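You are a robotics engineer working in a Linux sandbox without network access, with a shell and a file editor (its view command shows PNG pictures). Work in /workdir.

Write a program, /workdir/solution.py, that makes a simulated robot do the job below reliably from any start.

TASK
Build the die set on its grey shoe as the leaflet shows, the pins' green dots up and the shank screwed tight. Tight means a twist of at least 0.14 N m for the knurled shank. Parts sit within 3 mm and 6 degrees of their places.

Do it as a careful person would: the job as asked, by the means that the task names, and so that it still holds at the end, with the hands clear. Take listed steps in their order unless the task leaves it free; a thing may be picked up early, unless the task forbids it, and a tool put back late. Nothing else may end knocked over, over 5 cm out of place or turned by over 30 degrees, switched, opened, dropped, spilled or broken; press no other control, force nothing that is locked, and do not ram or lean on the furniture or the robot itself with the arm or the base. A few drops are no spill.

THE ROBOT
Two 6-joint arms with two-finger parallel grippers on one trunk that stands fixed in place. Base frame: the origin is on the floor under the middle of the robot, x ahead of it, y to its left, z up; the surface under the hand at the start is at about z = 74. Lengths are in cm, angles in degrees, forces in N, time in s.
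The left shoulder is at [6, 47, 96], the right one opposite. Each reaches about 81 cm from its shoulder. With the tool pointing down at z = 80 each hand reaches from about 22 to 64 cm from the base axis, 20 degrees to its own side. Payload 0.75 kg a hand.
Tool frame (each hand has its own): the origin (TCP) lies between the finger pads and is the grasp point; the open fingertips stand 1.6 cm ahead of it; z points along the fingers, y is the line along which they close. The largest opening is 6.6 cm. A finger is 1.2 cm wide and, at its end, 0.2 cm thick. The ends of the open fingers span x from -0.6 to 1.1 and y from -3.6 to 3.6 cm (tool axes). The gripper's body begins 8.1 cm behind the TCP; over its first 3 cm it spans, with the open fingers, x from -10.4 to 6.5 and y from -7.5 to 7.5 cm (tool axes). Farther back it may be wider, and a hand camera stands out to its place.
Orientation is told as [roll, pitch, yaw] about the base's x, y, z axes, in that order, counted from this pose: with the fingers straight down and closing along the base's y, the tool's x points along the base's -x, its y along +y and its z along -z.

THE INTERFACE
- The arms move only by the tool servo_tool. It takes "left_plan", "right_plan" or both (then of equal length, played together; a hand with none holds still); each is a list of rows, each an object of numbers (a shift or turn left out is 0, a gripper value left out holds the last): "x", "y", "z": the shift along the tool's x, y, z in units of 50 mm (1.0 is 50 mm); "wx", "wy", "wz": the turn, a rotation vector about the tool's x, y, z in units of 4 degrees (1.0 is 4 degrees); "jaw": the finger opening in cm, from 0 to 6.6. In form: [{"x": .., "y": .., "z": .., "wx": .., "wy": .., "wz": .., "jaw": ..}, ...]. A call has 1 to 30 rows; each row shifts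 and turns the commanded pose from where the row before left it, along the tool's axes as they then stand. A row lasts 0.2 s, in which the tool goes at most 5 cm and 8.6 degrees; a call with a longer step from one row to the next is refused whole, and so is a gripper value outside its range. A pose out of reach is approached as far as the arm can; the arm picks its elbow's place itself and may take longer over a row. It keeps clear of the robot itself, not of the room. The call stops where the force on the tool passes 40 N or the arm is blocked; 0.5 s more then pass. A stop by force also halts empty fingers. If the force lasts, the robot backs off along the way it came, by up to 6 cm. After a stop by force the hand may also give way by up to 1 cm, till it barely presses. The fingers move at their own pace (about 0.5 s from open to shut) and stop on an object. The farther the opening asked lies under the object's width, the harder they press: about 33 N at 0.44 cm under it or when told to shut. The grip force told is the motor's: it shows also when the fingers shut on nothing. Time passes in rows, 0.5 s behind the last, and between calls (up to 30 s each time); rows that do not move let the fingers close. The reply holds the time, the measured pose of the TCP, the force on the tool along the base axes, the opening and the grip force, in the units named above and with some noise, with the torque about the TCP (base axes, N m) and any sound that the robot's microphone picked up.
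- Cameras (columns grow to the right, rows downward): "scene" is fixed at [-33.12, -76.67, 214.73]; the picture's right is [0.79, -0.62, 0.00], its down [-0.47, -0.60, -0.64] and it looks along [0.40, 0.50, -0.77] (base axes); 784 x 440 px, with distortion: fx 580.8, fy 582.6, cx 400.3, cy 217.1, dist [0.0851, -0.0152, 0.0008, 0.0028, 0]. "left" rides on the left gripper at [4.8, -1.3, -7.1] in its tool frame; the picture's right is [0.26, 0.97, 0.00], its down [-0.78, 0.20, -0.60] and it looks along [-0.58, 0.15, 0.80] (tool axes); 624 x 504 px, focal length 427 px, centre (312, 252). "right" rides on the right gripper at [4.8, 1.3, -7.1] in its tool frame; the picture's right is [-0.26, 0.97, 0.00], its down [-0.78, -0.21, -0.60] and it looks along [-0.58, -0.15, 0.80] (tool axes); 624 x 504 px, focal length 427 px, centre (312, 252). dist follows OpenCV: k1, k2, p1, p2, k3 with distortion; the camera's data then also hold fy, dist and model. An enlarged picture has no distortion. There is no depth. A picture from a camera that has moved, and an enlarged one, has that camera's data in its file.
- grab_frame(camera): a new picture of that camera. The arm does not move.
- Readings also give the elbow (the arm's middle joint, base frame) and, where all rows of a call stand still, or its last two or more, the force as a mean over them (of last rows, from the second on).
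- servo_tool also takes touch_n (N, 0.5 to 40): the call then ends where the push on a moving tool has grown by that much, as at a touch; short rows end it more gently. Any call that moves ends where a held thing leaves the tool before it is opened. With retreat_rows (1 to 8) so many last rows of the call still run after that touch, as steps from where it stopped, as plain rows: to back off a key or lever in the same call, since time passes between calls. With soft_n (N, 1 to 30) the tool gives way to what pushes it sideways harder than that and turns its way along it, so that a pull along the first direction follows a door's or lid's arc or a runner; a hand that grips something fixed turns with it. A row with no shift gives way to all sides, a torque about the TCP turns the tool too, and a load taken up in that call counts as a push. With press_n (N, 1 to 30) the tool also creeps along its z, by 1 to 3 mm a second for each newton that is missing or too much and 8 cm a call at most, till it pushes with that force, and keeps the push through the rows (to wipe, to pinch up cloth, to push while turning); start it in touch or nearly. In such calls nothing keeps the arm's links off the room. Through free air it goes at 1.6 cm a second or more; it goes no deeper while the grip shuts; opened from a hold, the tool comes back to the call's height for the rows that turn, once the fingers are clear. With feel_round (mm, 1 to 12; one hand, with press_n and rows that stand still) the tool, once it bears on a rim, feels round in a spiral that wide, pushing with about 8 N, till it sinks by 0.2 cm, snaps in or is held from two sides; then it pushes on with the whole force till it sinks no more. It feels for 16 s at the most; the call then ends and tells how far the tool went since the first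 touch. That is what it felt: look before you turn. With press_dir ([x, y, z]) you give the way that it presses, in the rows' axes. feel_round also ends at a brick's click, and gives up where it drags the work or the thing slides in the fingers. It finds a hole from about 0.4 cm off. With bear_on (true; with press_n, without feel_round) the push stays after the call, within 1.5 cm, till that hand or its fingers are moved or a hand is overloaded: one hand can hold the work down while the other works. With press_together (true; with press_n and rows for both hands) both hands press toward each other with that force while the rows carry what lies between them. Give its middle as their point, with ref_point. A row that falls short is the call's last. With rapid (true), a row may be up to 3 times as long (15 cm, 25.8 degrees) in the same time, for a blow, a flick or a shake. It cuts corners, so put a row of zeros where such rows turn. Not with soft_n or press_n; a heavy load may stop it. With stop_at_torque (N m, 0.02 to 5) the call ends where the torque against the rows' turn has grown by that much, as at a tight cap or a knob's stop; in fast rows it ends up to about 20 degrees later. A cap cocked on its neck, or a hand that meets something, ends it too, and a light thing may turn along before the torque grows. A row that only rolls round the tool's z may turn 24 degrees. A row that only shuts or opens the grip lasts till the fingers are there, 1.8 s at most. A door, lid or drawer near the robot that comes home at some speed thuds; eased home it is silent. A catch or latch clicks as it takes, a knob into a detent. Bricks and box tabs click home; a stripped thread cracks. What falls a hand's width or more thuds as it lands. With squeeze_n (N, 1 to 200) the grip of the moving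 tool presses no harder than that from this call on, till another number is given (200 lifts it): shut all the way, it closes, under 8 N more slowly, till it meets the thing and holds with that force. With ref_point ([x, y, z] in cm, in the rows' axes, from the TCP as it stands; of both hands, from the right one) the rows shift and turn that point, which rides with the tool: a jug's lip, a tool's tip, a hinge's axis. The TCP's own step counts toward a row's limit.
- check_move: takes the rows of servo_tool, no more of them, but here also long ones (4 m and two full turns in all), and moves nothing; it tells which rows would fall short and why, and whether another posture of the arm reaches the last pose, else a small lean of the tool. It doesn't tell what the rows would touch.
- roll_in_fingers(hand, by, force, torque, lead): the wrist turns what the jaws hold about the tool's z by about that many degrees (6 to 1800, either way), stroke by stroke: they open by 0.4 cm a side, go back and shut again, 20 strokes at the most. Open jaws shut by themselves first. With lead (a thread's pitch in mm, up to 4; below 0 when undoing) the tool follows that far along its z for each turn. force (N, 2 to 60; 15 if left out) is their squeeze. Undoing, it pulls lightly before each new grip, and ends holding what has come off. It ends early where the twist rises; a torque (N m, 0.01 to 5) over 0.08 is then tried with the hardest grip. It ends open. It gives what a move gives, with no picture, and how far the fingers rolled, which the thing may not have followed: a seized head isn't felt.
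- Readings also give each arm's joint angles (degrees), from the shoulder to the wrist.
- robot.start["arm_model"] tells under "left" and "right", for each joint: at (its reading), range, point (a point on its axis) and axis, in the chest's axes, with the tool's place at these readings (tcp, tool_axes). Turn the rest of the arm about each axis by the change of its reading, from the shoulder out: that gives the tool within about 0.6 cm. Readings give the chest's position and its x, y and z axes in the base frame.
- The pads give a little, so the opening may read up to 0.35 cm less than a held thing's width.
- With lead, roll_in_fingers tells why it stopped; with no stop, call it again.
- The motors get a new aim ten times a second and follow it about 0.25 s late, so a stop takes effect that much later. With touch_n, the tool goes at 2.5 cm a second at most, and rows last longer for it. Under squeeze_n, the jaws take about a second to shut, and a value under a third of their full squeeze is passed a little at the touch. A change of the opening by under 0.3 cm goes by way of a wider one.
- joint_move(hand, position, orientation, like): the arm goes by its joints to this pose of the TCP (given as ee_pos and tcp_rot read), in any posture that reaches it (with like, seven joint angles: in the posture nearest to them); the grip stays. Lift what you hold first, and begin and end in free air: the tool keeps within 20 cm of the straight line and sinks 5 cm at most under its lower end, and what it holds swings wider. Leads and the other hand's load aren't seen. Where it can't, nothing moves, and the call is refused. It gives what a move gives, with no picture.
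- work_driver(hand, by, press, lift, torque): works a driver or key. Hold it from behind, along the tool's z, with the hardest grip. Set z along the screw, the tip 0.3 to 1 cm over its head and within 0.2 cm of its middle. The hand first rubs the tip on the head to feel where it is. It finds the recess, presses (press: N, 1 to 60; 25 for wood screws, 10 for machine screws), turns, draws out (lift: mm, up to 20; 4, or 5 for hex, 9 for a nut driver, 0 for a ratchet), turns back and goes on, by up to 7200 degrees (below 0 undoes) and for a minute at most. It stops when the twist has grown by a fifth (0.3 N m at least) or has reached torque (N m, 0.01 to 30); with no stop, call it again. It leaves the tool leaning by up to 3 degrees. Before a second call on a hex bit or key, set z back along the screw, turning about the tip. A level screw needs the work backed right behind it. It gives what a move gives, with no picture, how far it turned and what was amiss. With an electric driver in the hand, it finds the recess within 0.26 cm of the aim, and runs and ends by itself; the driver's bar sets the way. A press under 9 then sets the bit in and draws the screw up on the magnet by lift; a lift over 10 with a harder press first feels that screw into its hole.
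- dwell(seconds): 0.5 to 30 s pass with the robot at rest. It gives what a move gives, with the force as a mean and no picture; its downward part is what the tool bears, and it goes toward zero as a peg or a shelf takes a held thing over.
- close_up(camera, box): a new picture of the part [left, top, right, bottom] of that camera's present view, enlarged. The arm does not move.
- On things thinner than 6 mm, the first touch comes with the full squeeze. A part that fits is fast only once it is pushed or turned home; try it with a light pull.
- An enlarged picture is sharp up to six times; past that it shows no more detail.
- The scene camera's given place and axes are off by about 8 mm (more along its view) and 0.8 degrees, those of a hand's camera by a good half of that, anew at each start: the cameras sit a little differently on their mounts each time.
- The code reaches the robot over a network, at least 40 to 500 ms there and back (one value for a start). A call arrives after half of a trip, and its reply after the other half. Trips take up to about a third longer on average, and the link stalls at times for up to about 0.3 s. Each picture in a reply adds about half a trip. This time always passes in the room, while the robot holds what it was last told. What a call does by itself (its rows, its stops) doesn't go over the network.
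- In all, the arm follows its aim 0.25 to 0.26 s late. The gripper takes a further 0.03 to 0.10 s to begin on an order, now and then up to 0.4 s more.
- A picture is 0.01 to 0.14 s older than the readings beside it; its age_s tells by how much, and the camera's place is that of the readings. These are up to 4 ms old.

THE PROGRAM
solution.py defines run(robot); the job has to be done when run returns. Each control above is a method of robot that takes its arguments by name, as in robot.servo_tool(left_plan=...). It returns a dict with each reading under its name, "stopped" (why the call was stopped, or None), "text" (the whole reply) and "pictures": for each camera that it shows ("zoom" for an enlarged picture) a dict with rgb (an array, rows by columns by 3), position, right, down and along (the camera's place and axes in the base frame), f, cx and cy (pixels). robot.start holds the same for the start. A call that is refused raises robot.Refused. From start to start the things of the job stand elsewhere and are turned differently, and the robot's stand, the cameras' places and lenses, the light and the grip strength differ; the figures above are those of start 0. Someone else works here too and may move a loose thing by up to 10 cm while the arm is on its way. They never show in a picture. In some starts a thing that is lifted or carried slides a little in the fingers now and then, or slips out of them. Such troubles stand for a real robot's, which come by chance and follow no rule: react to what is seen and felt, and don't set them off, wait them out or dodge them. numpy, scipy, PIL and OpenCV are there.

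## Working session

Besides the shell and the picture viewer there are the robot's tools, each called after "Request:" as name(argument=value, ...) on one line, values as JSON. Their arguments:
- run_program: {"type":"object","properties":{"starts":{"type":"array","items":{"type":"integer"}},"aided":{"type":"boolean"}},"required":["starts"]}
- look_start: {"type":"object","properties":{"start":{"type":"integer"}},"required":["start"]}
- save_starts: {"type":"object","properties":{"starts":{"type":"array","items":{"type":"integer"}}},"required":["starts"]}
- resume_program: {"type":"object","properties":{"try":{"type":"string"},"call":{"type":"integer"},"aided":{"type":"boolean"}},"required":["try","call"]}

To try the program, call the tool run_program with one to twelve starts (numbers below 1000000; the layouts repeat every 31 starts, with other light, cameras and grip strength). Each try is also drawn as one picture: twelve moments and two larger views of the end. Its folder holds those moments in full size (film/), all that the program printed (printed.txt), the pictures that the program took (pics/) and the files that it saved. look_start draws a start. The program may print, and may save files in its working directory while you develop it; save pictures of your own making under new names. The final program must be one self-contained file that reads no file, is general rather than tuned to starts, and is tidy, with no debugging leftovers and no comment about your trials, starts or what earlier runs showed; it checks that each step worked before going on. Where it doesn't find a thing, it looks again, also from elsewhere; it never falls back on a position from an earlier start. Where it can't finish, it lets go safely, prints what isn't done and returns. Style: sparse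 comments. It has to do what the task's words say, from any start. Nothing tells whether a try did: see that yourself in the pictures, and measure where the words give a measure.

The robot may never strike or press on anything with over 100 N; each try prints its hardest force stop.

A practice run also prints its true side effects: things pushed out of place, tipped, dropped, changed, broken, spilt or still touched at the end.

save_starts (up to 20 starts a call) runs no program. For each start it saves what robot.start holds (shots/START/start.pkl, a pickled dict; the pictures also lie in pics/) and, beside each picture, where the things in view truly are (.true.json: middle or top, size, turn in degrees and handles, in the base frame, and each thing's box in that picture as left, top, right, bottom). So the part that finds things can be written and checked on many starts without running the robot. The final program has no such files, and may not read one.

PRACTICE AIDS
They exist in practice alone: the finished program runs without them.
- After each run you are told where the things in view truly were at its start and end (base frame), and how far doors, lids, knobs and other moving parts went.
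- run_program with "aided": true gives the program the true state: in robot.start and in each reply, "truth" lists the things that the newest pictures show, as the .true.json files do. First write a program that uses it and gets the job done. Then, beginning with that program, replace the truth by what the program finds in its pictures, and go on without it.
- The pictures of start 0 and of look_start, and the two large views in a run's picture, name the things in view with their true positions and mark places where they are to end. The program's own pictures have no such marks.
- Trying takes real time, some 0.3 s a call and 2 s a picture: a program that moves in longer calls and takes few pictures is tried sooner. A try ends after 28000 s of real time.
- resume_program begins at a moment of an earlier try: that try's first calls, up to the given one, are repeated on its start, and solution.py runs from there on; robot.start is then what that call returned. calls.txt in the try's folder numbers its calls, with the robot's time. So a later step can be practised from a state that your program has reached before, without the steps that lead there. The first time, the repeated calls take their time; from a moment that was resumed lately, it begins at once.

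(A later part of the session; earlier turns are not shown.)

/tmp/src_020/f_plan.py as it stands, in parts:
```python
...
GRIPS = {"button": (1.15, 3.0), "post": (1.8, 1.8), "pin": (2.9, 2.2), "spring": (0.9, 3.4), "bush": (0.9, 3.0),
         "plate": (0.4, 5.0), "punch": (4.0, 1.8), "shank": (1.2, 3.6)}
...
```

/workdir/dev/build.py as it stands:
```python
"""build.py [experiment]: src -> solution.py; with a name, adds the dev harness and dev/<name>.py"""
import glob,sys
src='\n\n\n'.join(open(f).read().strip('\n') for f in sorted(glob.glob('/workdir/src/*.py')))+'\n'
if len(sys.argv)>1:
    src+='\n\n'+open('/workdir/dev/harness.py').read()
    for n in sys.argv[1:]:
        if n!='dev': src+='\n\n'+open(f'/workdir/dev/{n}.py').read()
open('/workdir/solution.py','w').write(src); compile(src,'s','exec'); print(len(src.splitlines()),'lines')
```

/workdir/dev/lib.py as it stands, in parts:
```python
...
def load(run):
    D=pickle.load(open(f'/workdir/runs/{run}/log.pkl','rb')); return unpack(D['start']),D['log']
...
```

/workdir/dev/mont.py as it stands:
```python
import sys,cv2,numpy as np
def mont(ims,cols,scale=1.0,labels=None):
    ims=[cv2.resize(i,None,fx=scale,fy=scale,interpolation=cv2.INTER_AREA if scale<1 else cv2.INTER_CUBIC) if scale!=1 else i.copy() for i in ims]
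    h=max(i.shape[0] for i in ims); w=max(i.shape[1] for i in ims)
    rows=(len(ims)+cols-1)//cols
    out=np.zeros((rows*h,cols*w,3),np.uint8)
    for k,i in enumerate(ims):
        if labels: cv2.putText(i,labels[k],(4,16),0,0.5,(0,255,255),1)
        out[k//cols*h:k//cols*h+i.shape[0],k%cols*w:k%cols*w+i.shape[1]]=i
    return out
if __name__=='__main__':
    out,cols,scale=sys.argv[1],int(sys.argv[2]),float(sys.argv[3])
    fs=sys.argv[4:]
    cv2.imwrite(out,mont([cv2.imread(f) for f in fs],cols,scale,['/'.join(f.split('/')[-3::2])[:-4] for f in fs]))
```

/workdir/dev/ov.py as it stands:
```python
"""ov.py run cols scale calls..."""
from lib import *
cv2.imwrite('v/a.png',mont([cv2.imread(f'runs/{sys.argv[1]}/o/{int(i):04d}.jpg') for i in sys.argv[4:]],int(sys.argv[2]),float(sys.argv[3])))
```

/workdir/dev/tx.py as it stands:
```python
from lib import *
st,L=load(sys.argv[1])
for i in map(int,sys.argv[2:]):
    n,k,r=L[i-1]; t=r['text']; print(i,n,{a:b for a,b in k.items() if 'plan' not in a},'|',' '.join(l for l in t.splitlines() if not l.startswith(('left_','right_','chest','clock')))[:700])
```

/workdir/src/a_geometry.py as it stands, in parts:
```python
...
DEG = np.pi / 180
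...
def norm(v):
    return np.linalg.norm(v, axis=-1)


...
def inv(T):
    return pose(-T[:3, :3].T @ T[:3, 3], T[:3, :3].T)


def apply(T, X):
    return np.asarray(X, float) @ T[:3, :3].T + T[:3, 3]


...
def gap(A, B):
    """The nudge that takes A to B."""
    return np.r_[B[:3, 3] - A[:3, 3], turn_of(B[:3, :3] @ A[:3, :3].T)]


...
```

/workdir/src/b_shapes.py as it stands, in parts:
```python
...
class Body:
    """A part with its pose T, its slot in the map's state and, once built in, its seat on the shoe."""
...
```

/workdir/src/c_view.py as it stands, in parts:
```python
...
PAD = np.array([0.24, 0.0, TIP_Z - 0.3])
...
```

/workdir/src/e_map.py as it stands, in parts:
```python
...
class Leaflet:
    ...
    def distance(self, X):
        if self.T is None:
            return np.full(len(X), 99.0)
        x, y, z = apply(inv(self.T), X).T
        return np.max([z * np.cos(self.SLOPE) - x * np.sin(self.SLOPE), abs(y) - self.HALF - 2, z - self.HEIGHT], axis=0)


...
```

```bash
cd /workdir; python3 dev/build.py dev; cat dev/lib.py
```

```text
1724 lines
import glob,pickle,sys,os,json,time
sys.path.insert(0,'/workdir/dev')
for _f in sorted(glob.glob('/workdir/src/*.py')): exec(compile(open(_f).read(),_f,'exec'))
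from mont import mont
np.set_printoptions(precision=3,suppress=True,linewidth=170)
KIND={'passed pin':'pin','die spring':'spring','guide bush':'bush','die button':'button','stop post':'post','top plate':'plate','round punch':'punch','knurled shank':'shank','punch holder':'holder','die shoe':'shoe'}
def true_things(s):
    out=[]
    for ss in (s%31,s%31+31):
      for c in ('scene','left','right'):
        try: T=json.load(open(f'/workdir/shots/{ss}/pics/000_{c}.true.json'))['things']
        except: continue
        for t in T:
            if not any(o['name']==t['name'] and norm(np.array(o['centre'])-t['centre'])<1 for o in out): out.append(t)
    return out
def true_bodies(s):
    return [Body(KIND[t['name']],pose([*t['centre'][:2],t['foot_top_z'][0]],rot_z(t['yaw']*DEG))) for t in true_things(s) if t['name'] in KIND]
def nominal_mount(h):
    s=1 if h=='left' else -1
    u,_,v=np.linalg.svd(np.array([[.2559*s,.9667,0],[-.7758,.2054*s,-.5966],[-.5767,.1527*s,.8026]]).T)
    return pose([4.81,-1.26*s,-7.09],u@v)
def draw(view,bodies,k=2,others=None,img=None):
    im=cv2.resize(np.clip(view.rgb if img is None else img,0,255).astype(np.uint8)[...,::-1],None,fx=k,fy=k,interpolation=cv2.INTER_CUBIC)
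    im=(255*(im/255.)**.75).astype(np.uint8)
    for b in bodies:
        X,_=view.outline(b,bodies if others is None else others)
        for u in view.project(apply(b.T,X)): cv2.circle(im,tuple(int(x) for x in np.rint(((u+.5)*k-.5)*8)),5,(0,0,255),-1,cv2.LINE_AA,3)
    return im
def unpack(r):
    if r.get('pictures'): r={**r,'pictures':{k:{**p,'rgb':cv2.imdecode(p['rgb'],1)} for k,p in r['pictures'].items()}}
    return r
def load(run):
    D=pickle.load(open(f'/workdir/runs/{run}/log.pkl','rb')); return unpack(D['start']),D['log']
class Fake:
    def __init__(s,start): s.start=start
```

Request:
run_program(starts=[102,103,108,109], aided=true)

```text
start 102: the program ran to its end; ended at 932 s after 632 calls; force stops 0; side effects: none; picture: runs/022_start102/film.png
truly, at the start (base frame, cm): passed pin middle [60.6, 22.3, 77.6], turned -86.0 degrees; die spring middle [28.0, 23.1, 75.1], turned 74.0 degrees; guide bush middle [39.5, 40.6, 75.0], turned 24.0 degrees; passed pin middle [45.4, 36.3, 77.6], turned -13.0 degrees; die spring middle [39.2, 24.2, 75.1], turned 67.0 degrees; guide bush middle [60.9, 28.4, 75.0], turned -55.0 degrees; die button middle [38.3, -11.0, 78.1], turned -63.0 degrees; stop post middle [43.8, -21.7, 78.6], turned -63.0 degrees; top plate middle [53.2, -11.6, 75.1], turned 88.0 degrees; round punch middle [55.0, 9.0, 76.4], turned 116.0 degrees; knurled shank middle [29.6, -13.1, 76.4], turned 83.0 degrees; die shoe middle [45.1, 10.5, 75.2], turned -90.0 degrees; punch holder middle [41.1, -16.4, 76.0], turned -63.0 degrees
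truly, at the end (base frame, cm): passed pin middle [46.8, 4.9, 78.1], turned -115.0 degrees; guide bush middle [46.8, 16.1, 79.7], turned 0.0 degrees; passed pin middle [46.8, 16.1, 78.1], turned -51.0 degrees; die spring middle [46.8, 4.9, 77.6], turned 48.0 degrees; guide bush middle [46.7, 4.9, 79.7], turned -91.0 degrees; stop post middle [42.0, 10.5, 77.1], turned -41.0 degrees; top plate middle [46.8, 10.6, 80.4], turned 89.0 degrees; knurled shank middle [46.8, 10.6, 83.2], turned -131.0 degrees; spool carton middle [35.6, -50.5, 75.6], turned -87.0 degrees; card box left inner wall middle [41.6, -62.6, 74.1], turned to 0.0 degrees (shut 90.0, open 0.0); card box left front ear middle [31.9, -70.0, 74.1], turned to 0.0 degrees (shut 90.0, open 0.0); card box left wall top middle [41.6, -66.0, 74.1], turned to 0.0 degrees (shut 90.0, open 0.0); card box left outer wall middle [41.6, -69.5, 74.1], turned to 0.0 degrees (shut 90.0, open 0.0)
truly, parts that move: card box left inner wall turns from 90 (shut) to 0 (open) degrees: 0 at the start, 0 to 0 on the way, 0 at the end; card box left front ear turns from 90 (shut) to 0 (open) degrees: 0 at the start, 0 to 0 on the way, 0 at the end; card box left wall top turns from 90 (shut) to 0 (open) degrees: 0 at the start, 0 to 0 on the way, 0 at the end; card box left outer wall turns from 90 (shut) to 0 (open) degrees: 0 at the start, 0 to 0 on the way, 0 at the end
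The die set is built and its shank is tight.

start 103: the program ran to its end; ended at 343 s after 291 calls; force stops 0; side effects: none; picture: runs/022_start103/film.png
truly, at the start (base frame, cm): passed pin middle [53.9, 12.8, 77.6], turned -14.0 degrees; die spring middle [30.0, 26.0, 75.1], turned 179.0 degrees; guide bush middle [29.4, 6.6, 75.0], turned -107.0 degrees; passed pin middle [37.5, 50.3, 77.6], turned -171.0 degrees; die spring middle [34.0, 37.7, 75.1], turned -70.0 degrees; guide bush middle [40.1, 28.9, 75.0], turned -174.0 degrees; die button middle [26.7, -0.8, 78.1], turned -91.0 degrees; stop post middle [26.5, -12.8, 78.6], turned -91.0 degrees; top plate middle [55.0, -7.5, 75.1], turned 110.0 degrees; round punch middle [42.8, -15.8, 76.4], turned -22.0 degrees; knurled shank middle [42.7, -3.9, 76.4], turned -119.0 degrees; die shoe middle [40.1, 15.5, 75.2], turned -90.0 degrees; punch holder middle [26.6, -6.8, 76.0], turned -91.0 degrees; leaflet middle [69.6, 25.2, 87.3], turned -86.0 degrees
truly, at the end (base frame, cm): passed pin middle [41.8, 9.9, 78.1], turned -34.0 degrees; die spring middle [41.8, 10.0, 77.6], turned 170.0 degrees; guide bush middle [41.8, 9.9, 79.7], turned -96.0 degrees; passed pin middle [41.8, 21.1, 78.1], turned 149.0 degrees; die spring middle [41.7, 21.1, 77.6], turned -89.0 degrees; guide bush middle [41.8, 21.1, 79.7], turned -169.0 degrees; die button middle [41.8, 15.5, 76.6], turned -60.0 degrees; stop post middle [37.0, 15.5, 77.1], turned -70.0 degrees; top plate middle [55.0, -7.5, 75.1], turned 110.0 degrees; round punch middle [42.8, -15.8, 76.4], turned -22.0 degrees; knurled shank middle [42.7, -3.9, 76.4], turned -119.0 degrees; spool carton middle [30.6, -45.5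, 75.6], turned -87.0 degrees; card box left inner wall middle [36.6, -57.6, 74.1], turned to 0.0 degrees (shut 90.0, open 0.0); card box left wall top middle [36.6, -61.0, 74.1], turned to 0.0 degrees (shut 90.0, open 0.0); card box left front ear middle [26.9, -65.0, 74.1], turned to 0.0 degrees (shut 90.0, open 0.0); card box left outer wall middle [36.6, -64.5, 74.1], turned to 0.0 degrees (shut 90.0, open 0.0)
truly, parts that move: card box left inner wall turns from 90 (shut) to 0 (open) degrees: 0 at the start, 0 to 0 on the way, 0 at the end; card box left wall top turns from 90 (shut) to 0 (open) degrees: 0 at the start, 0 to 0 on the way, 0 at the end; card box left outer wall turns from 90 (shut) to 0 (open) degrees: 0 at the start, 0 to 0 on the way, 0 at the end; card box left back ear turns from 90 (shut) to 0 (open) degrees: 0 at the start, 0 to 0 on the way, 0 at the end; card box left front ear turns from 90 (shut) to 0 (open) degrees: 0 at the start, 0 to 0 on the way, 0 at the end
Stopped, as the plate did not get to its place: no hand can take the plate. Not done: plate, punch, shank, tightening the shank.

start 108: the program ran to its end; ended at 734 s after 523 calls; force stops 0; side effects: none; picture: runs/022_start108/film.png
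truly, at the start (base frame, cm): passed pin middle [50.1, 1.4, 77.6], turned 84.0 degrees; die spring middle [49.8, 20.7, 75.1], turned 75.0 degrees; guide bush middle [24.8, 28.8, 75.0], turned -63.0 degrees; passed pin middle [38.2, 29.9, 77.6], turned -77.0 degrees; die spring middle [26.0, 22.4, 75.1], turned 97.0 degrees; guide bush middle [45.2, 40.6, 75.0], turned 109.0 degrees; die button middle [28.6, -1.7, 78.1], turned -87.0 degrees; stop post middle [29.1, -13.7, 78.6], turned -87.0 degrees; top plate middle [44.4, -18.0, 75.1], turned 88.0 degrees; round punch middle [29.2, 4.5, 76.4], turned 82.0 degrees; knurled shank middle [40.3, 1.3, 76.4], turned 21.0 degrees; punch holder middle [28.9, -7.7, 76.0], turned -87.0 degrees; die shoe middle [40.1, 15.5, 75.2], turned -90.0 degrees; leaflet middle [71.9, 19.9, 87.3], turned -99.0 degrees
truly, at the end (base frame, cm): passed pin middle [41.7, 9.9, 78.1], turned 83.0 degrees; guide bush middle [41.9, 21.1, 79.7], turned -67.0 degrees; passed pin middle [41.8, 21.1, 78.1], turned -87.0 degrees; guide bush middle [41.7, 9.9, 79.7], turned 66.0 degrees; stop post middle [37.0, 15.5, 77.1], turned -69.0 degrees; top plate middle [41.8, 15.5, 80.4], turned 89.0 degrees; knurled shank middle [41.8, 15.5, 83.2], turned 47.0 degrees; spool carton middle [30.6, -45.5, 75.6], turned -87.0 degrees; card box left inner wall middle [36.6, -57.6, 74.1], turned to 0.0 degrees (shut 90.0, open 0.0); card box left wall top middle [36.6, -61.0, 74.1], turned to 0.0 degrees (shut 90.0, open 0.0); card box left front ear middle [26.9, -65.0, 74.1], turned to 0.0 degrees (shut 90.0, open 0.0); card box left outer wall middle [36.6, -64.5, 74.1], turned to 0.0 degrees (shut 90.0, open 0.0); card box left back ear middle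 [46.3, -65.0, 74.1], turned to 0.0 degrees (shut 90.0, open 0.0)
truly, parts that move: card box left inner wall turns from 90 (shut) to 0 (open) degrees: 0 at the start, 0 to 0 on the way, 0 at the end; card box left outer wall turns from 90 (shut) to 0 (open) degrees: 0 at the start, 0 to 0 on the way, 0 at the end; card box left back ear turns from 90 (shut) to 0 (open) degrees: 0 at the start, 0 to 0 on the way, 0 at the end; card box left wall top turns from 90 (shut) to 0 (open) degrees: 0 at the start, 0 to 0 on the way, 0 at the end; card box left front ear turns from 90 (shut) to 0 (open) degrees: 0 at the start, 0 to 0 on the way, 0 at the end
The die set is built and its shank is tight.

start 109: the program ran to its end; ended at 1120 s after 967 calls; force stops 0; side effects: none; picture: runs/022_start109/film.png
truly, at the start (base frame, cm): passed pin middle [58.9, 20.1, 77.6], turned 167.0 degrees; die spring middle [29.2, 12.1, 75.1], turned -21.0 degrees; guide bush middle [22.6, 21.8, 75.0], turned -163.0 degrees; passed pin middle [28.8, 22.6, 77.6], turned 164.0 degrees; die spring middle [44.3, 34.2, 75.1], turned 129.0 degrees; guide bush middle [54.9, 34.4, 75.0], turned 172.0 degrees; die button middle [29.8, 0.5, 78.1], turned -87.0 degrees; stop post middle [30.4, -11.5, 78.6], turned -87.0 degrees; top plate middle [51.4, 17.8, 75.1], turned -77.0 degrees; round punch middle [46.6, -0.8, 76.4], turned 1.0 degrees; knurled shank middle [41.2, -12.2, 76.4], turned -64.0 degrees; punch holder middle [30.1, -5.5, 76.0], turned -87.0 degrees; die shoe middle [40.1, 15.5, 75.2], turned -90.0 degrees; leaflet middle [73.6, 11.0, 87.3], turned -92.0 degrees
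truly, at the end (base frame, cm): passed pin middle [41.8, 9.9, 78.1], turned 149.0 degrees; guide bush middle [42.0, 21.1, 79.7], turned 157.0 degrees; passed pin middle [42.0, 21.0, 78.1], turned 172.0 degrees; guide bush middle [41.7, 9.9, 79.7], turned 133.0 degrees; stop post middle [37.1, 15.5, 77.1], turned -70.0 degrees; top plate middle [41.9, 15.5, 80.4], turned -92.0 degrees; knurled shank middle [41.9, 15.5, 83.2], turned -1.0 degrees; spool carton middle [30.6, -45.5, 75.6], turned -87.0 degrees; card box left inner wall middle [36.6, -57.6, 74.1], turned to 0.0 degrees (shut 90.0, open 0.0); card box left wall top middle [36.6, -61.0, 74.1], turned to 0.0 degrees (shut 90.0, open 0.0); card box left front ear middle [26.9, -65.0, 74.1], turned to 0.0 degrees (shut 90.0, open 0.0); card box left outer wall middle [36.6, -64.5, 74.1], turned to 0.0 degrees (shut 90.0, open 0.0); card box left back ear middle [46.3, -65.0, 74.1], turned to 0.0 degrees (shut 90.0, open 0.0)
truly, parts that move: card box left back ear turns from 90 (shut) to 0 (open) degrees: 0 at the start, 0 to 0 on the way, 0 at the end; card box left inner wall turns from 90 (shut) to 0 (open) degrees: 0 at the start, 0 to 0 on the way, 0 at the end; card box left wall top turns from 90 (shut) to 0 (open) degrees: 0 at the start, 0 to 0 on the way, 0 at the end; card box left front ear turns from 90 (shut) to 0 (open) degrees: 0 at the start, 0 to 0 on the way, 0 at the end; card box left outer wall turns from 90 (shut) to 0 (open) degrees: 0 at the start, 0 to 0 on the way, 0 at the end
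The die set is built and its shank is tight.
```

```bash
cd /workdir; for s in 102 103 108 109; do echo "## $s"; dev/d start$s | grep -E "=====|TROUBLE|examine|STOPPED|home [1-9]|CRASH" | cut -c1-150; done
```

```text
## 102
[22] ===== button right 0 [38.1 -10.33] 0 -> [31. 2. 74.] 0 1
[49] ===== button left 0 [31.17 1.89] 0 -> [46.56 11.26 75.6] 0 0
[76] ===== post right 28 [43.6 -21.02] 0 -> [41.73 11.23 75.39] 0 44
[117] ===== pin left 8 [60.31 23.09] 0 -> [46.54 5.63 74.5] 0 10
[159] ===== pin left 0 [45.13 37.1] 0 -> [46.49 16.82 74.5] 0 1
[234] home 4 0.2302307718157408 0.33302608413380813 8.0 ([46.8, 16.1, 78.1], [74.5, 81.7], 0, -48.0)
[238] ===== spring left 4 [38.88 24.9] 0 -> [46.5 5.64 76.5] 0 5
[277] ===== spring left 0 [27.67 23.88] 0 -> [46.51 16.84 76.49] 0 1
[312] ===== bush left 4 [60.5 29.16] 0 -> [46.52 5.65 78.7] 0 5
[349] home 1 -0.10536969682723907 0.131797171307176 15.1 ([46.8, 4.9, 79.7], [78.7, 80.7], 0, -84.0)
[353] ===== bush left 0 [39.17 41.37] 0 -> [46.49 16.82 78.69] 0 0
[392] ===== plate right 8 [52.98 -10.87] 0 -> [27. 2. 74.] 0 20
[423] ===== plate left 0 [26.91 2.02] 0 -> [46.51 11.27 79.25] 0 9
[463] ===== punch left 12 [54.7 9.67] 0 -> [46.48 11.21 77.85] 0 15
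[499] ===== shank left 20 [29.36 -12.45] 0 -> [46.52 11.22 81.3] 0 28
[605] STOPPED stopped in row 17 (left hand): the torque grew by the amount asked; the commanded pose is now the measured one
## 103
[22] ===== button left 0 [26.88 -0.32] 0 -> [41.87 16.06 75.6] 0 1
[57] ===== post left 16 [26.68 -12.36] 0 -> [37.04 16.04 75.4] 0 22
[89] ===== pin left 4 [53.93 13.43] 0 -> [41.85 10.44 74.5] 0 5
[119] ===== pin left 0 [37.41 50.86] 0 -> [41.8 21.64 74.48] 0 1
[157] ===== spring left 0 [29.97 26.54] 0 -> [41.84 10.46 76.5] 0 1
[192] ===== spring left 0 [33.94 38.28] 0 -> [41.81 21.63 76.48] 0 1
[230] ===== bush left 0 [29.46 7.14] 0 -> [41.88 10.43 78.7] 0 1
[260] ===== bush left 0 [40.06 29.46] 0 -> [41.81 21.63 78.67] 0 2
[290] TROUBLE no hand can take the plate
[290] TROUBLE no hand can take the plate
[290] TROUBLE no hand can take the plate
[290] TROUBLE no hand can take the plate
[290] TROUBLE no hand can take the plate
[290] TROUBLE no hand can take the plate
[290] TROUBLE no hand can take the plate
[290] TROUBLE no hand can take the plate
[290] TROUBLE no hand can take the plate
[290] TROUBLE no hand can take the plate
[290] TROUBLE no hand can take the plate
[290] TROUBLE no hand can take the plate
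## 108
[22] ===== button left 0 [28.44 -1.76] 0 -> [41.69 15.45 75.6] 0 1
[63] ===== post left 20 [28.96 -13.76] 0 -> [36.9 15.47 75.41] 0 29
[96] ===== pin left 16 [49.96 1.37] 0 -> [41.7 9.88 74.5] 0 22
[131] home 1 0.04403787511040491 0.41160488561292413 7.9 ([41.8, 9.9, 78.1], [74.5, 81.7], 1, 83.0)
[135] ===== pin left 0 [38.1 29.87] 0 -> [41.72 21.07 74.51] 0 1
[163] ===== spring left 0 [49.76 20.63] 0 -> [41.72 9.9 76.5] 0 2
[202] ===== spring left 0 [25.89 22.39] 0 -> [41.69 21.08 76.51] 0 1
[237] ===== bush left 0 [45.12 40.66] 0 -> [41.72 9.89 78.7] 0 1
[274] ===== bush left 0 [24.72 28.87] 0 -> [41.7 21.07 78.71] 0 2
[303] ===== plate right 32 [44.27 -18.05] 0 -> [27. 18. 74.] 0 35
[330] ===== plate left 0 [27.05 18.12] 0 -> [41.7 15.53 79.25] 0 10
[366] ===== punch left 0 [29.08 4.5] 0 -> [41.67 15.46 77.85] 0 0
[399] ===== shank left 0 [40.18 1.36] 0 -> [41.69 15.47 81.3] 0 1
[498] STOPPED stopped in row 16 (left hand): the torque grew by the amount asked; the commanded pose is now the measured one
## 109
[22] ===== button left 0 [29.48 0.07] 0 -> [41.49 15.06 75.6] 0 1
[51] ===== post left 16 [29.99 -11.91] 0 -> [36.72 15.1 75.4] 0 22
[85] ===== pin left 8 [58.62 19.68] 0 -> [41.5 9.48 74.5] 0 10
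[117] ===== pin left 0 [28.53 22.23] 0 -> [41.53 20.66 74.5] 0 1
[154] home 1 0.07250274923499944 0.6591267169258705 6.9 ([41.8, 21.1, 78.1], [74.5, 81.7], 0, 174.0)
[158] ===== spring left 0 [28.85 11.66] 0 -> [41.51 9.48 76.5] 0 1
[198] ===== spring left 0 [44.07 33.89] 0 -> [41.53 20.65 76.5] 0 1
[236] ===== bush left 0 [54.67 33.99] 0 -> [41.5 9.49 78.7] 0 1
[274] ===== bush left 0 [22.28 21.42] 0 -> [41.51 20.66 78.7] 0 9
[300] ===== plate left 0 [51.13 17.41] 0 -> [41.52 15.12 79.25] 0 11
[334] ===== punch left 16 [46.29 -1.23] 0 -> [41.47 15.1 77.85] 0 21
[369] ===== shank right 4 [40.86 -12.61] 0 -> [27. 8. 74.] 0 3
[391] ===== shank left 0 [27.31 7.96] 0 -> [41.51 15.1 81.3] 0 0
[395] TROUBLE the shank is not where it was
[400] examine shank [21.41 0.76 76.67] 0.8218762972369172 1.2275784749251146 ([21.8, 1.3, 76.4], [74.0, 78.9], 0, -11.0)
[403] examine shank [21.41 0.93 76.56] 0.9626840510122239 1.319084305029649 ([21.8, 1.3, 76.4], [74.0, 78.9], 0, -11.0)
[403] ===== shank left -4 [21.41 0.93] 0 -> [41.46 15.07 81.3] 0 15
[454] home 1 1.03469823396901 0.5913495726403896 5.5 ([42.1, 15.3, 83.8], [81.3, 86.3], 1, -53.0)
[471] home 2 1.0635377784357019 0.3144689757824007 7.7 ([42.0, 15.4, 83.8], [81.3, 86.3], 1, -53.0)
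[494] home 3 1.0522132398323691 0.38974658526455397 8.2 ([42.1, 15.4, 83.8], [81.3, 86.3], 2, -53.0)
[511] home 4 1.1128983570406632 0.12290806323526711 5.8 ([42.0, 15.4, 83.8], [81.3, 86.3], 1, -53.0)
[529] home 5 1.1154599802664222 0.3164257659027811 12.3 ([42.0, 15.4, 83.8], [81.3, 86.3], 1, -52.0)
[549] home 6 1.0526454135211623 0.27279657120889467 8.4 ([42.0, 15.5, 83.8], [81.3, 86.3], 1, -52.0)
[573] home 7 1.034735280266176 0.1993980660624872 12.6 ([42.0, 15.5, 83.8], [81.3, 86.3], 1, -52.0)
[575] TROUBLE the shank does not go in
[591] home 1 1.0730256882242344 0.6756138591070207 13.6 ([53.5, 20.5, 76.4], [74.0, 78.9], 0, -21.0)
[597] home 2 1.0535797613253806 0.7562912171012293 11.7 ([53.4, 20.5, 76.4], [74.0, 78.9], 0, -21.0)
[603] home 3 1.0565789072536944 0.6235867561267108 9.5 ([53.4, 20.5, 76.4], [74.0, 78.9], 0, -21.0)
[608] home 4 1.0111687760798844 0.4885264493147902 9.8 ([53.4, 20.5, 76.4], [74.0, 78.9], 0, -21.0)
[614] home 5 1.0025834010202033 0.28240044764937355 9.2 ([53.4, 20.5, 76.4], [74.0, 78.9], 0, -21.0)
[619] home 6 0.9540808096697759 0.3084865111428103 11.3 ([53.4, 20.5, 76.4], [74.0, 78.9], 0, -21.0)
[624] home 7 0.9253364907022927 0.22967075445902033 13.7 ([53.4, 20.5, 76.4], [74.0, 78.9], 0, -21.0)
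[624] TROUBLE the shank does not go in
[640] home 1 0.8978511210066245 0.3540704160061477 6.3 ([53.4, 20.3, 76.4], [74.0, 78.9], 0, 9.0)
[646] home 2 0.8915883960013957 0.5607985017963653 4.4 ([53.6, 20.1, 76.5], [74.0, 78.9], 0, 9.0)
[653] home 3 0.8964198849439384 0.43056696606462425 9.2 ([53.3, 20.4, 76.4], [74.0, 78.9], 0, 9.0)
[658] home 4 0.9052498210274962 0.5681484698796954 6.7 ([53.4, 20.3, 76.4], [74.0, 78.9], 0, 9.0)
[663] home 5 0.9191677885718832 0.44789300937119886 9.8 ([53.4, 20.3, 76.4], [74.0, 78.9], 0, 9.0)
[668] home 6 0.9246227110370171 0.32860453535358425 9.7 ([53.4, 20.3, 76.4], [74.0, 78.9], 0, 9.0)
[673] home 7 0.930927020334309 0.3874977734111263 7.7 ([53.4, 20.3, 76.5], [74.0, 78.9], 0, 9.0)
[673] TROUBLE the shank does not go in
[688] home 1 0.9321287442996748 0.42725053852630224 5.3 ([53.5, 20.3, 76.5], [74.0, 78.9], 0, 9.0)
[694] home 2 0.9166814528087173 0.3693713349304549 5.6 ([53.3, 20.2, 76.5], [74.0, 78.9], 0, 9.0)
[699] home 3 0.9179612614051109 0.3871561838528968 5.2 ([53.3, 20.4, 76.5], [74.0, 78.9], 0, 9.0)
[704] home 4 0.9109151442861076 0.3821024996644821 4.3 ([53.3, 20.3, 76.5], [74.0, 78.9], 0, 9.0)
[709] home 5 0.8799165772645523 0.4107237788596086 5.2 ([53.3, 20.3, 76.5], [74.0, 78.9], 0, 9.0)
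[714] home 6 0.8930245008622393 0.35822736326290405 4.5 ([53.3, 20.3, 76.4], [74.0, 78.9], 0, 9.0)
[719] home 7 0.9035205858094173 0.3360625903084514 5.6 ([53.3, 20.3, 76.5], [74.0, 78.9], 0, 9.0)
[719] TROUBLE the shank does not go in
[735] home 1 0.8866155440733365 0.2506528620029644 7.8 ([53.3, 20.3, 76.5], [74.0, 78.9], 1, 8.0)
[740] home 2 0.8764435858933552 0.3130491015433055 11.0 ([53.3, 20.3, 76.5], [74.0, 78.9], 1, 8.0)
[745] home 3 0.8940967973539813 0.42494117822204247 7.3 ([53.4, 20.2, 76.5], [74.0, 78.9], 0, 8.0)
[751] home 4 0.889450769652413 0.07430552589213811 10.2 ([53.2, 20.3, 76.5], [74.0, 78.9], 1, 8.0)
[756] home 5 0.8866622419704697 0.37544146604931183 7.6 ([53.3, 20.2, 76.5], [74.0, 78.9], 0, 8.0)
[762] home 6 0.8701040749874664 0.3369296626283926 9.5 ([53.3, 20.1, 76.5], [74.0, 78.9], 1, 8.0)
[768] home 7 0.8785587983248604 0.5768842719104107 9.1 ([53.4, 20.3, 76.5], [74.0, 78.9], 0, 8.0)
[768] TROUBLE the shank does not go in
[783] home 1 0.834116941213324 0.4345046979691086 7.7 ([53.3, 20.2, 76.5], [74.0, 78.9], 0, 8.0)
[788] home 2 0.8460138879471515 0.24983429158272583 7.2 ([53.3, 20.2, 76.5], [74.0, 78.9], 0, 8.0)
[793] home 3 0.8585692285491291 0.3383024391602848 7.1 ([53.3, 20.2, 76.5], [74.0, 78.9], 0, 8.0)
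[798] home 4 0.8398410132423351 0.500332344274787 5.7 ([53.3, 20.2, 76.5], [74.0, 78.9], 0, 7.0)
[803] home 5 0.8704276340599648 0.32567402642929244 8.4 ([53.3, 20.2, 76.5], [74.0, 78.9], 0, 7.0)
[808] home 6 0.8822030653748527 0.16975393634920066 8.5 ([53.3, 20.2, 76.5], [74.0, 78.9], 0, 7.0)
[813] home 7 0.8946135695536981 0.3350869551214575 7.6 ([53.3, 20.2, 76.5], [74.0, 78.9], 0, 7.0)
[813] TROUBLE the shank does not go in
[830] home 1 0.869184430362921 0.32292278240583216 9.1 ([53.2, 20.3, 76.5], [74.0, 78.9], 1, 7.0)
[835] home 2 0.830547562324071 0.13245901414797673 12.3 ([53.3, 20.2, 76.5], [74.0, 78.9], 0, 7.0)
[840] home 3 0.7142026576908762 0.43792548028290496 7.6 ([53.3, 20.2, 76.5], [74.0, 78.9], 0, 7.0)
[847] home 4 0.4628250215202314 0.4584333704238715 8.9 ([53.2, 20.2, 76.5], [74.0, 79.0], 1, 7.0)
[854] home 5 0.28786042342643725 0.34624299856563673 7.2 ([53.3, 20.4, 76.5], [74.0, 79.0], 1, 7.0)
[858] ===== shank left 0 [52.95 20.08] 0 -> [41.62 15.03 81.3] 0 0
[942] STOPPED stopped in row 18 (left hand): the torque grew by the amount asked; the commanded pose is now the measured one
```

```bash
cd /workdir; dev/d start109 | awk -F'[][]' '$2>=403 && $2<=456' | grep -v sink | cut -c1-170; ls runs/022_start109/o | awk '$1>="0403" && $1<"0460"' | tr '\n' ' '
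```

```text
[403] PIC left 0.1s holder:0.85/0.98 | absent []
[403] examine shank [21.41 0.93 76.56] 0.9626840510122239 1.319084305029649 ([21.8, 1.3, 76.4], [74.0, 78.9], 0, -11.0)
[403] ===== shank left -4 [21.41 0.93] 0 -> [41.46 15.07 81.3] 0 15
[405] PIC left 0.4s shoe:0.85/0.79 holder:0.75/0.99 plate:0.80/0.96 spring:0.75/0.68 shank:0.69/0.84 | absent []
[407] PIC left 0.3s shoe:0.90/0.97 holder:0.70/0.98 shank:0.70/0.88 | absent []
[413] PIC left 0.2s shoe:0.90/0.98 holder:0.90/1.00 | absent [('shank', 0.12)]
[414] PIC left 0.1s shoe:0.93/0.98 holder:0.91/1.00 | absent [('shank', 0.19)]
[416] PIC left 0.5s plate:0.84/0.57 bush:0.93/0.85 bush:0.97/0.83 pin:0.89/0.84 pin:0.90/1.00 | absent [('shank', 0.24)]
[417] PIC left 0.3s plate:0.87/0.63 bush:0.90/0.75 bush:0.95/0.95 pin:0.90/1.00 | absent [('shank', 0.24)]
[419] PIC left 0.3s plate:0.84/0.67 bush:0.97/1.00 bush:0.94/0.87 shank:0.26/0.43 pin:0.91/0.84 | absent []
[431] entry [-0.05 0.15 1.64] [-0.12 0.07] 2.8
[440] PIC left 0.3s plate:0.91/0.78 bush:0.91/0.77 shank:0.46/0.39 pin:0.90/0.78 | absent []
[440] home 0 1.0479278986010883 0.6241306493132827 13.8 ([42.2, 15.2, 83.8], [81.3, 86.4], 3, -52.0)
[445] PIC left 0.3s plate:0.92/0.67 bush:0.94/1.00 shank:0.47/0.39 pin:0.89/1.00 | absent []
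[447] entry [0.1 0.04 1.8] [0.1 -0.09] 1.7
[454] PIC left 0.3s plate:0.93/0.76 bush:0.90/0.81 shank:0.51/0.52 pin:0.87/0.87 | absent []
[454] home 1 1.03469823396901 0.5913495726403896 5.5 ([42.1, 15.3, 83.8], [81.3, 86.3], 1, -53.0)
0403.jpg 0405.jpg 0407.jpg 0413.jpg 0414.jpg 0416.jpg 0417.jpg 0419.jpg 0440.jpg 0445.jpg 0454.jpg 0458.jpg 
```

```bash
cd /workdir; python3 dev/ov.py 022_start109 3 0.6 405 407 413 419 440 454; python3 dev/tx.py 022_start109 408 409 410 411 412; python3 - <<'E'
import sys; sys.path.insert(0,'dev')
from lib import *
st,L=load('022_start109')
for i in range(404,414):
    n,k,r=L[i-1]; print(i,n,r['left_ee_pos'],r['left_tcp_rot'],r['left_gripper_width'],r['left_wrist_force'],[ (t['centre'],t['tilt']) for t in r.get('truth') or [] if 'shank' in t['name']])
E
```

```text
408 servo_tool {} | left joints allow a turn about the tool's z of: [20.0, -30.0]
409 servo_tool {} | left joints allow a turn about the tool's z of: [30.0, -30.0]
410 servo_tool {} | left joints allow a turn about the tool's z of: [30.0, -30.0]
411 servo_tool {} | left joints allow a turn about the tool's z of: [240.0, -110.0]
412 servo_tool {} | left joints allow a turn about the tool's z of: [240.0, -110.0]
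404 servo_tool [22.8, 1.42, 85.75] [0.6, 4.5, -2.2] 5.16 [-1.5, 3.3, 1.4] [([21.8, 1.3, 76.4], 0)]Traceback (most recent call last):
  File "<stdin>", line 5, in <module>
KeyError: 'left_ee_pos'
```

View /workdir/v/a.png

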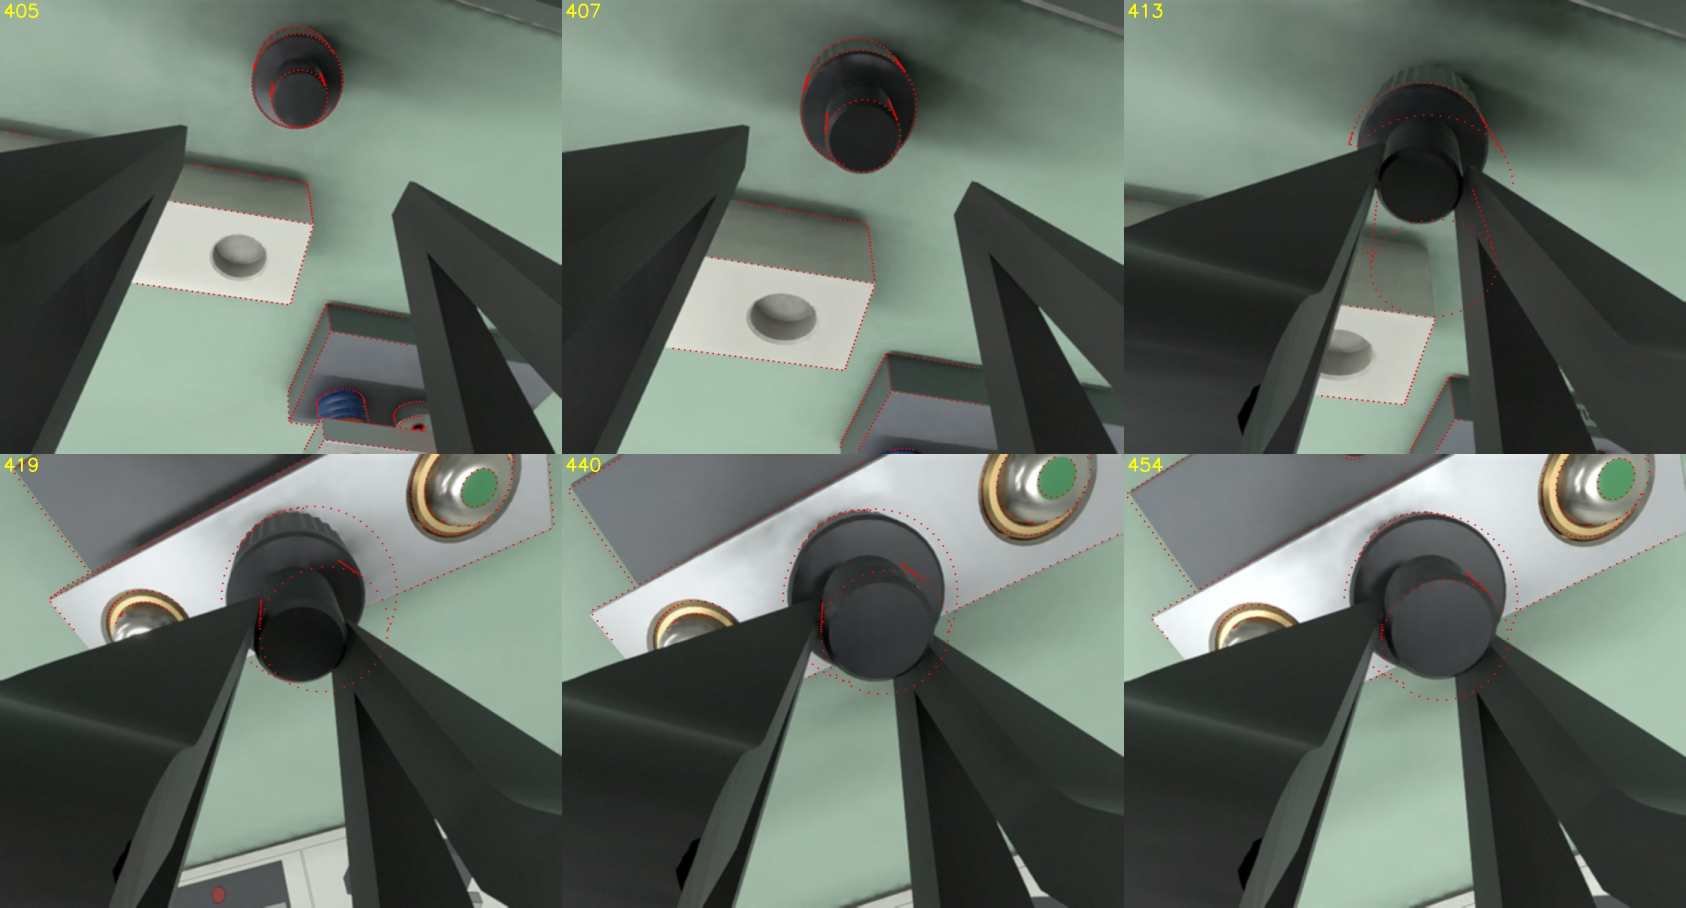

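```bash
cd /workdir; cat > dev/rd.py <<'E'
"""rd.py run side a b: readings"""
from lib import *
st,L=load(sys.argv[1]); h=sys.argv[2]
for i in range(int(sys.argv[3]),int(sys.argv[4])+1):
    n,k,r=L[i-1]
    if h+'_ee_pos' in r: print(i,n[:5],len(k.get(h+'_plan',[])),r.get('clock'),r[h+'_ee_pos'],r[h+'_tcp_rot'],r[h+'_gripper_width'],r[h+'_finger_force'],r[h+'_wrist_force'],(r.get('stopped') or '')[:60])
    else: print(i,n,[(t['centre'],t['tilt']) for t in r.get('truth') or [] if len(sys.argv)>5 and sys.argv[5] in t['name']])
E
python3 dev/rd.py 022_start109 left 404 419 shank
```

```text
404 servo 17 525.5 [22.8, 1.42, 85.75] [0.6, 4.5, -2.2] 5.16 0.0 [-1.5, 3.3, 1.4] 
405 grab_frame [([21.8, 1.3, 76.4], 0)]
406 servo 5 527.7 [22.8, 1.63, 81.86] [1.0, 4.8, -0.8] 5.16 0.0 [-0.1, -1.3, 3.0] 
407 grab_frame [([21.8, 1.3, 76.4], 0)]
408 servo 5 529.8 [22.45, 1.68, 77.5] [1.5, 5.1, -1.3] 5.16 0.0 [-0.3, 1.7, 2.4] 
409 servo 1 530.6 [22.45, 1.64, 76.93] [1.1, 4.8, -1.2] 5.16 0.1 [0.7, -0.8, 2.6] 
410 servo 2 531.6 [22.45, 1.7, 76.82] [1.1, 4.8, -1.2] 5.16 0.0 [1.5, -4.8, -0.6] 
411 servo 3 533.0 [22.45, 1.7, 76.81] [1.0, 4.7, -1.3] 3.48 33.3 [2.0, -6.9, -0.9] 
412 servo 6 535.4 [22.52, 1.77, 80.36] [1.2, 4.5, -1.3] 1.92 33.0 [-0.3, 0.9, -0.3] 
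413 grab_frame [([22.1, 1.5, 76.8], 5)]
414 grab_frame [([22.1, 1.5, 76.8], 5)]
415 servo 12 539.2 [42.15, 15.38, 90.53] [-1.8, 4.0, -41.4] 1.92 33.0 [-6.6, 6.8, -2.9] 
416 grab_frame [([42.0, 15.3, 86.9], 3)]
417 grab_frame [([42.0, 15.3, 86.9], 3)]
418 servo 6 542.1 [42.41, 15.3, 86.83] [-0.4, 5.3, -41.6] 1.96 33.2 [-2.9, 4.7, 18.4] 
419 grab_frame [([41.9, 15.3, 83.8], 0)]
```

```bash
cd /workdir; cat > dev/slides.py <<'E'
"""in-hand changes between pictures, and jaw drops"""
from lib import *
for run in sys.argv[1:]:
    D=pickle.load(open(f'{run}/log.pkl','rb')); V=D['views']; L=D['log']; prev=None; print('##',run)
    jaw={}
    for i,(n,k,r) in enumerate(L,1):
        for h in ('left','right'):
            if h+'_gripper_width' in r:
                w=r[h+'_gripper_width']; f=r[h+'_finger_force']
                if h in jaw and jaw[h][1]>10 and f>10 and abs(w-jaw[h][0])>0.15: print('  jaw',i,h,jaw[h][0],'->',w,'t',r['clock'])
                jaw[h]=(w,f)
        if i in V:
            side,T,mount,j,tint,B,_=V[i]; tool=T@inv(mount)
            held=[(k,inv(tool)@X) for k,X in B if k in GRIPS and Body(k,X).distance(apply(tool,PAD))<0.3] if jaw.get(side,(0,0))[1]>10 else []
            held=held[:1]
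            if held and prev and prev[0]==held[0][0]:
                d=gap(prev[1],held[0][1]); p=apply(held[0][1]@inv(prev[1]),PAD)-PAD
                if norm(p)>0.12 or norm(d[3:])>3*DEG: print('  ',i,held[0][0],p.round(2),(d[3:]/DEG).round(1))
            prev=held[0] if held else None
E
python3 dev/slides.py runs/022_start102 runs/022_start103 runs/022_start108 runs/022_start109 | head -70
```

```text
## runs/022_start102
   98 post [-0.   -0.01  0.14] [-0.2  1.7  0.1]
   177 pin [ 0.52 -0.17  1.14] [-0.3 -2.6 -1. ]
   440 plate [0.02 0.   0.61] [-0.1 -0.6 -0.1]
## runs/022_start103
## runs/022_start108
## runs/022_start109
  jaw 412 left 3.48 -> 1.92 t 535.4
   419 shank [ 0.71 -0.03  0.62] [-1.3 -9.6 -0.7]
   847 shank [-0.05  0.    0.2 ] [ 0.1 -0.4  0.3]
   849 shank [-0.03  0.01  0.14] [0.1 0.4 0.1]
```

```bash
cd /workdir; dev/d start102 | awk -F'[][]' '($2>=159 && $2<=234)||($2>=423 && $2<=463)' | grep -v sink | sed 's/PIC left//; s/shoe:[^ ]*//; s/holder:[^ ]*//' | cut -c1-150; python3 dev/ov.py 022_start102 3 0.6 $(ls runs/022_start102/o | awk '$1>="0170" && $1<"0195"' | sed 's/.jpg//' | head -6)
```

```text
[159]  0.3s  plate:0.65/0.92 punch:0.66/0.63 pin:0.63/0.90 button:0.87/0.90 | absent []
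[159] sits True [-0.09 -0.06 0.01] 0.4 1.26 ([46.8, 4.9, 78.1], [74.5, 81.7], 0, -116.0)
[159] ===== pin left 0 [45.13 37.1] 0 -> [46.49 16.82 74.5] 0 1
[161]  0.2s bush:0.82/0.98 pin:0.63/0.79 | absent []
[164]  0.2s bush:0.79/0.97 pin:0.64/0.87 | absent []
[169]  0.2s | absent [('pin', 0.12)]
[170]  0.1s | absent [('pin', 0.12)]
[172]  0.4s  bush:0.85/0.96 punch:0.76/0.86 post:0.92/0.79 button:0.85/0.88 | absent [('pin', 0.12)]
[173]  0.3s  bush:0.82/0.96 punch:0.79/0.95 post:0.93/0.81 button:0.84/0.86 | absent [('pin', 0.14)]
[177]  0.4s  punch:0.84/0.87 pin:0.31/0.57 post:0.92/0.85 button:0.87/0.94 | absent []
[188] entry [0.07 0.12 2.08] [0.07 -0.03] -5.2
[195]  0.3s  punch:0.84/0.88 pin:0.58/0.54 post:0.90/0.79 button:0.85/0.95 | absent []
[198] entry [0.07 0.14 2.4] [0.06 0.12] -2.4
[204]  0.3s punch:0.82/0.93 pin:0.58/0.57 post:0.91/0.87 button:0.86/0.95 | absent []
[206] entry [0.2 0.17 2.42] [0.08 -0.08] 0.6
[212]  0.3s  punch:0.83/0.94 pin:0.57/0.53 post:0.91/0.92 button:0.86/0.93 | absent []
[215] entry [-0.03 0.1 2.23] [0.23 0.24] -3.4
[221]  0.3s  punch:0.81/0.90 pin:0.52/0.54 post:0.92/0.93 button:0.87/0.95 | absent []
[228] entry [0.1 0.02 2.47] [-0. 0.12] -2.7
[234]  0.2s punch:0.85/0.86 pin:0.72/0.72 post:0.90/0.94 | absent []
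[234] home 4 0.2302307718157408 0.33302608413380813 8.0 ([46.8, 16.1, 78.1], [74.5, 81.7], 0, -48.0)
[423] PIC right 0.2s  plate:0.77/0.88 | absent []
[423] ===== plate left 0 [26.91 2.02] 0 -> [46.51 11.27 79.25] 0 9
[426]  0.2s  plate:0.89/0.92 shank:0.89/0.82 | absent []
[429]  0.2s  plate:0.87/0.94 shank:0.91/0.89 | absent []
[435]  0.2s  plate:0.79/0.86 shank:0.83/0.87 | absent []
[437]  0.3s  plate:0.59/0.91 punch:0.83/0.88 | absent []
[439]  0.4s  punch:0.76/0.76 post:0.89/0.96 | absent []
[440]  0.3s  plate:0.58/0.91 punch:0.74/0.82 post:0.90/0.88 | absent []
[446] entry [0.02 0.03 2.68] [0.05 0.42] -3.5
[454] entry [0.05 0.08 1.85] [0.08 0.23] -4.6
[459]  0.4s  plate:0.70/0.92 bush:0.84/0.94 punch:0.73/0.67 pin:0.76/0.95 post:0.90/0.89 | absent []
[459] home 0 -0.0768517732424101 0.445703559833514 7.3 ([46.8, 10.6, 80.5], [79.3, 81.6], 0, 90.0)
[463]  0.4s  plate:0.77/0.87 bush:0.72/0.87 punch:0.77/0.86 pin:0.72/0.99 post:0.90/0.85 | absent []
[463] sits True [0.09 -0. -0.26] 0.4 1.03 ([46.8, 10.6, 80.4], [79.3, 81.6], 0, 90.0)
[463] ===== punch left 12 [54.7 9.67] 0 -> [46.48 11.21 77.85] 0 15
```

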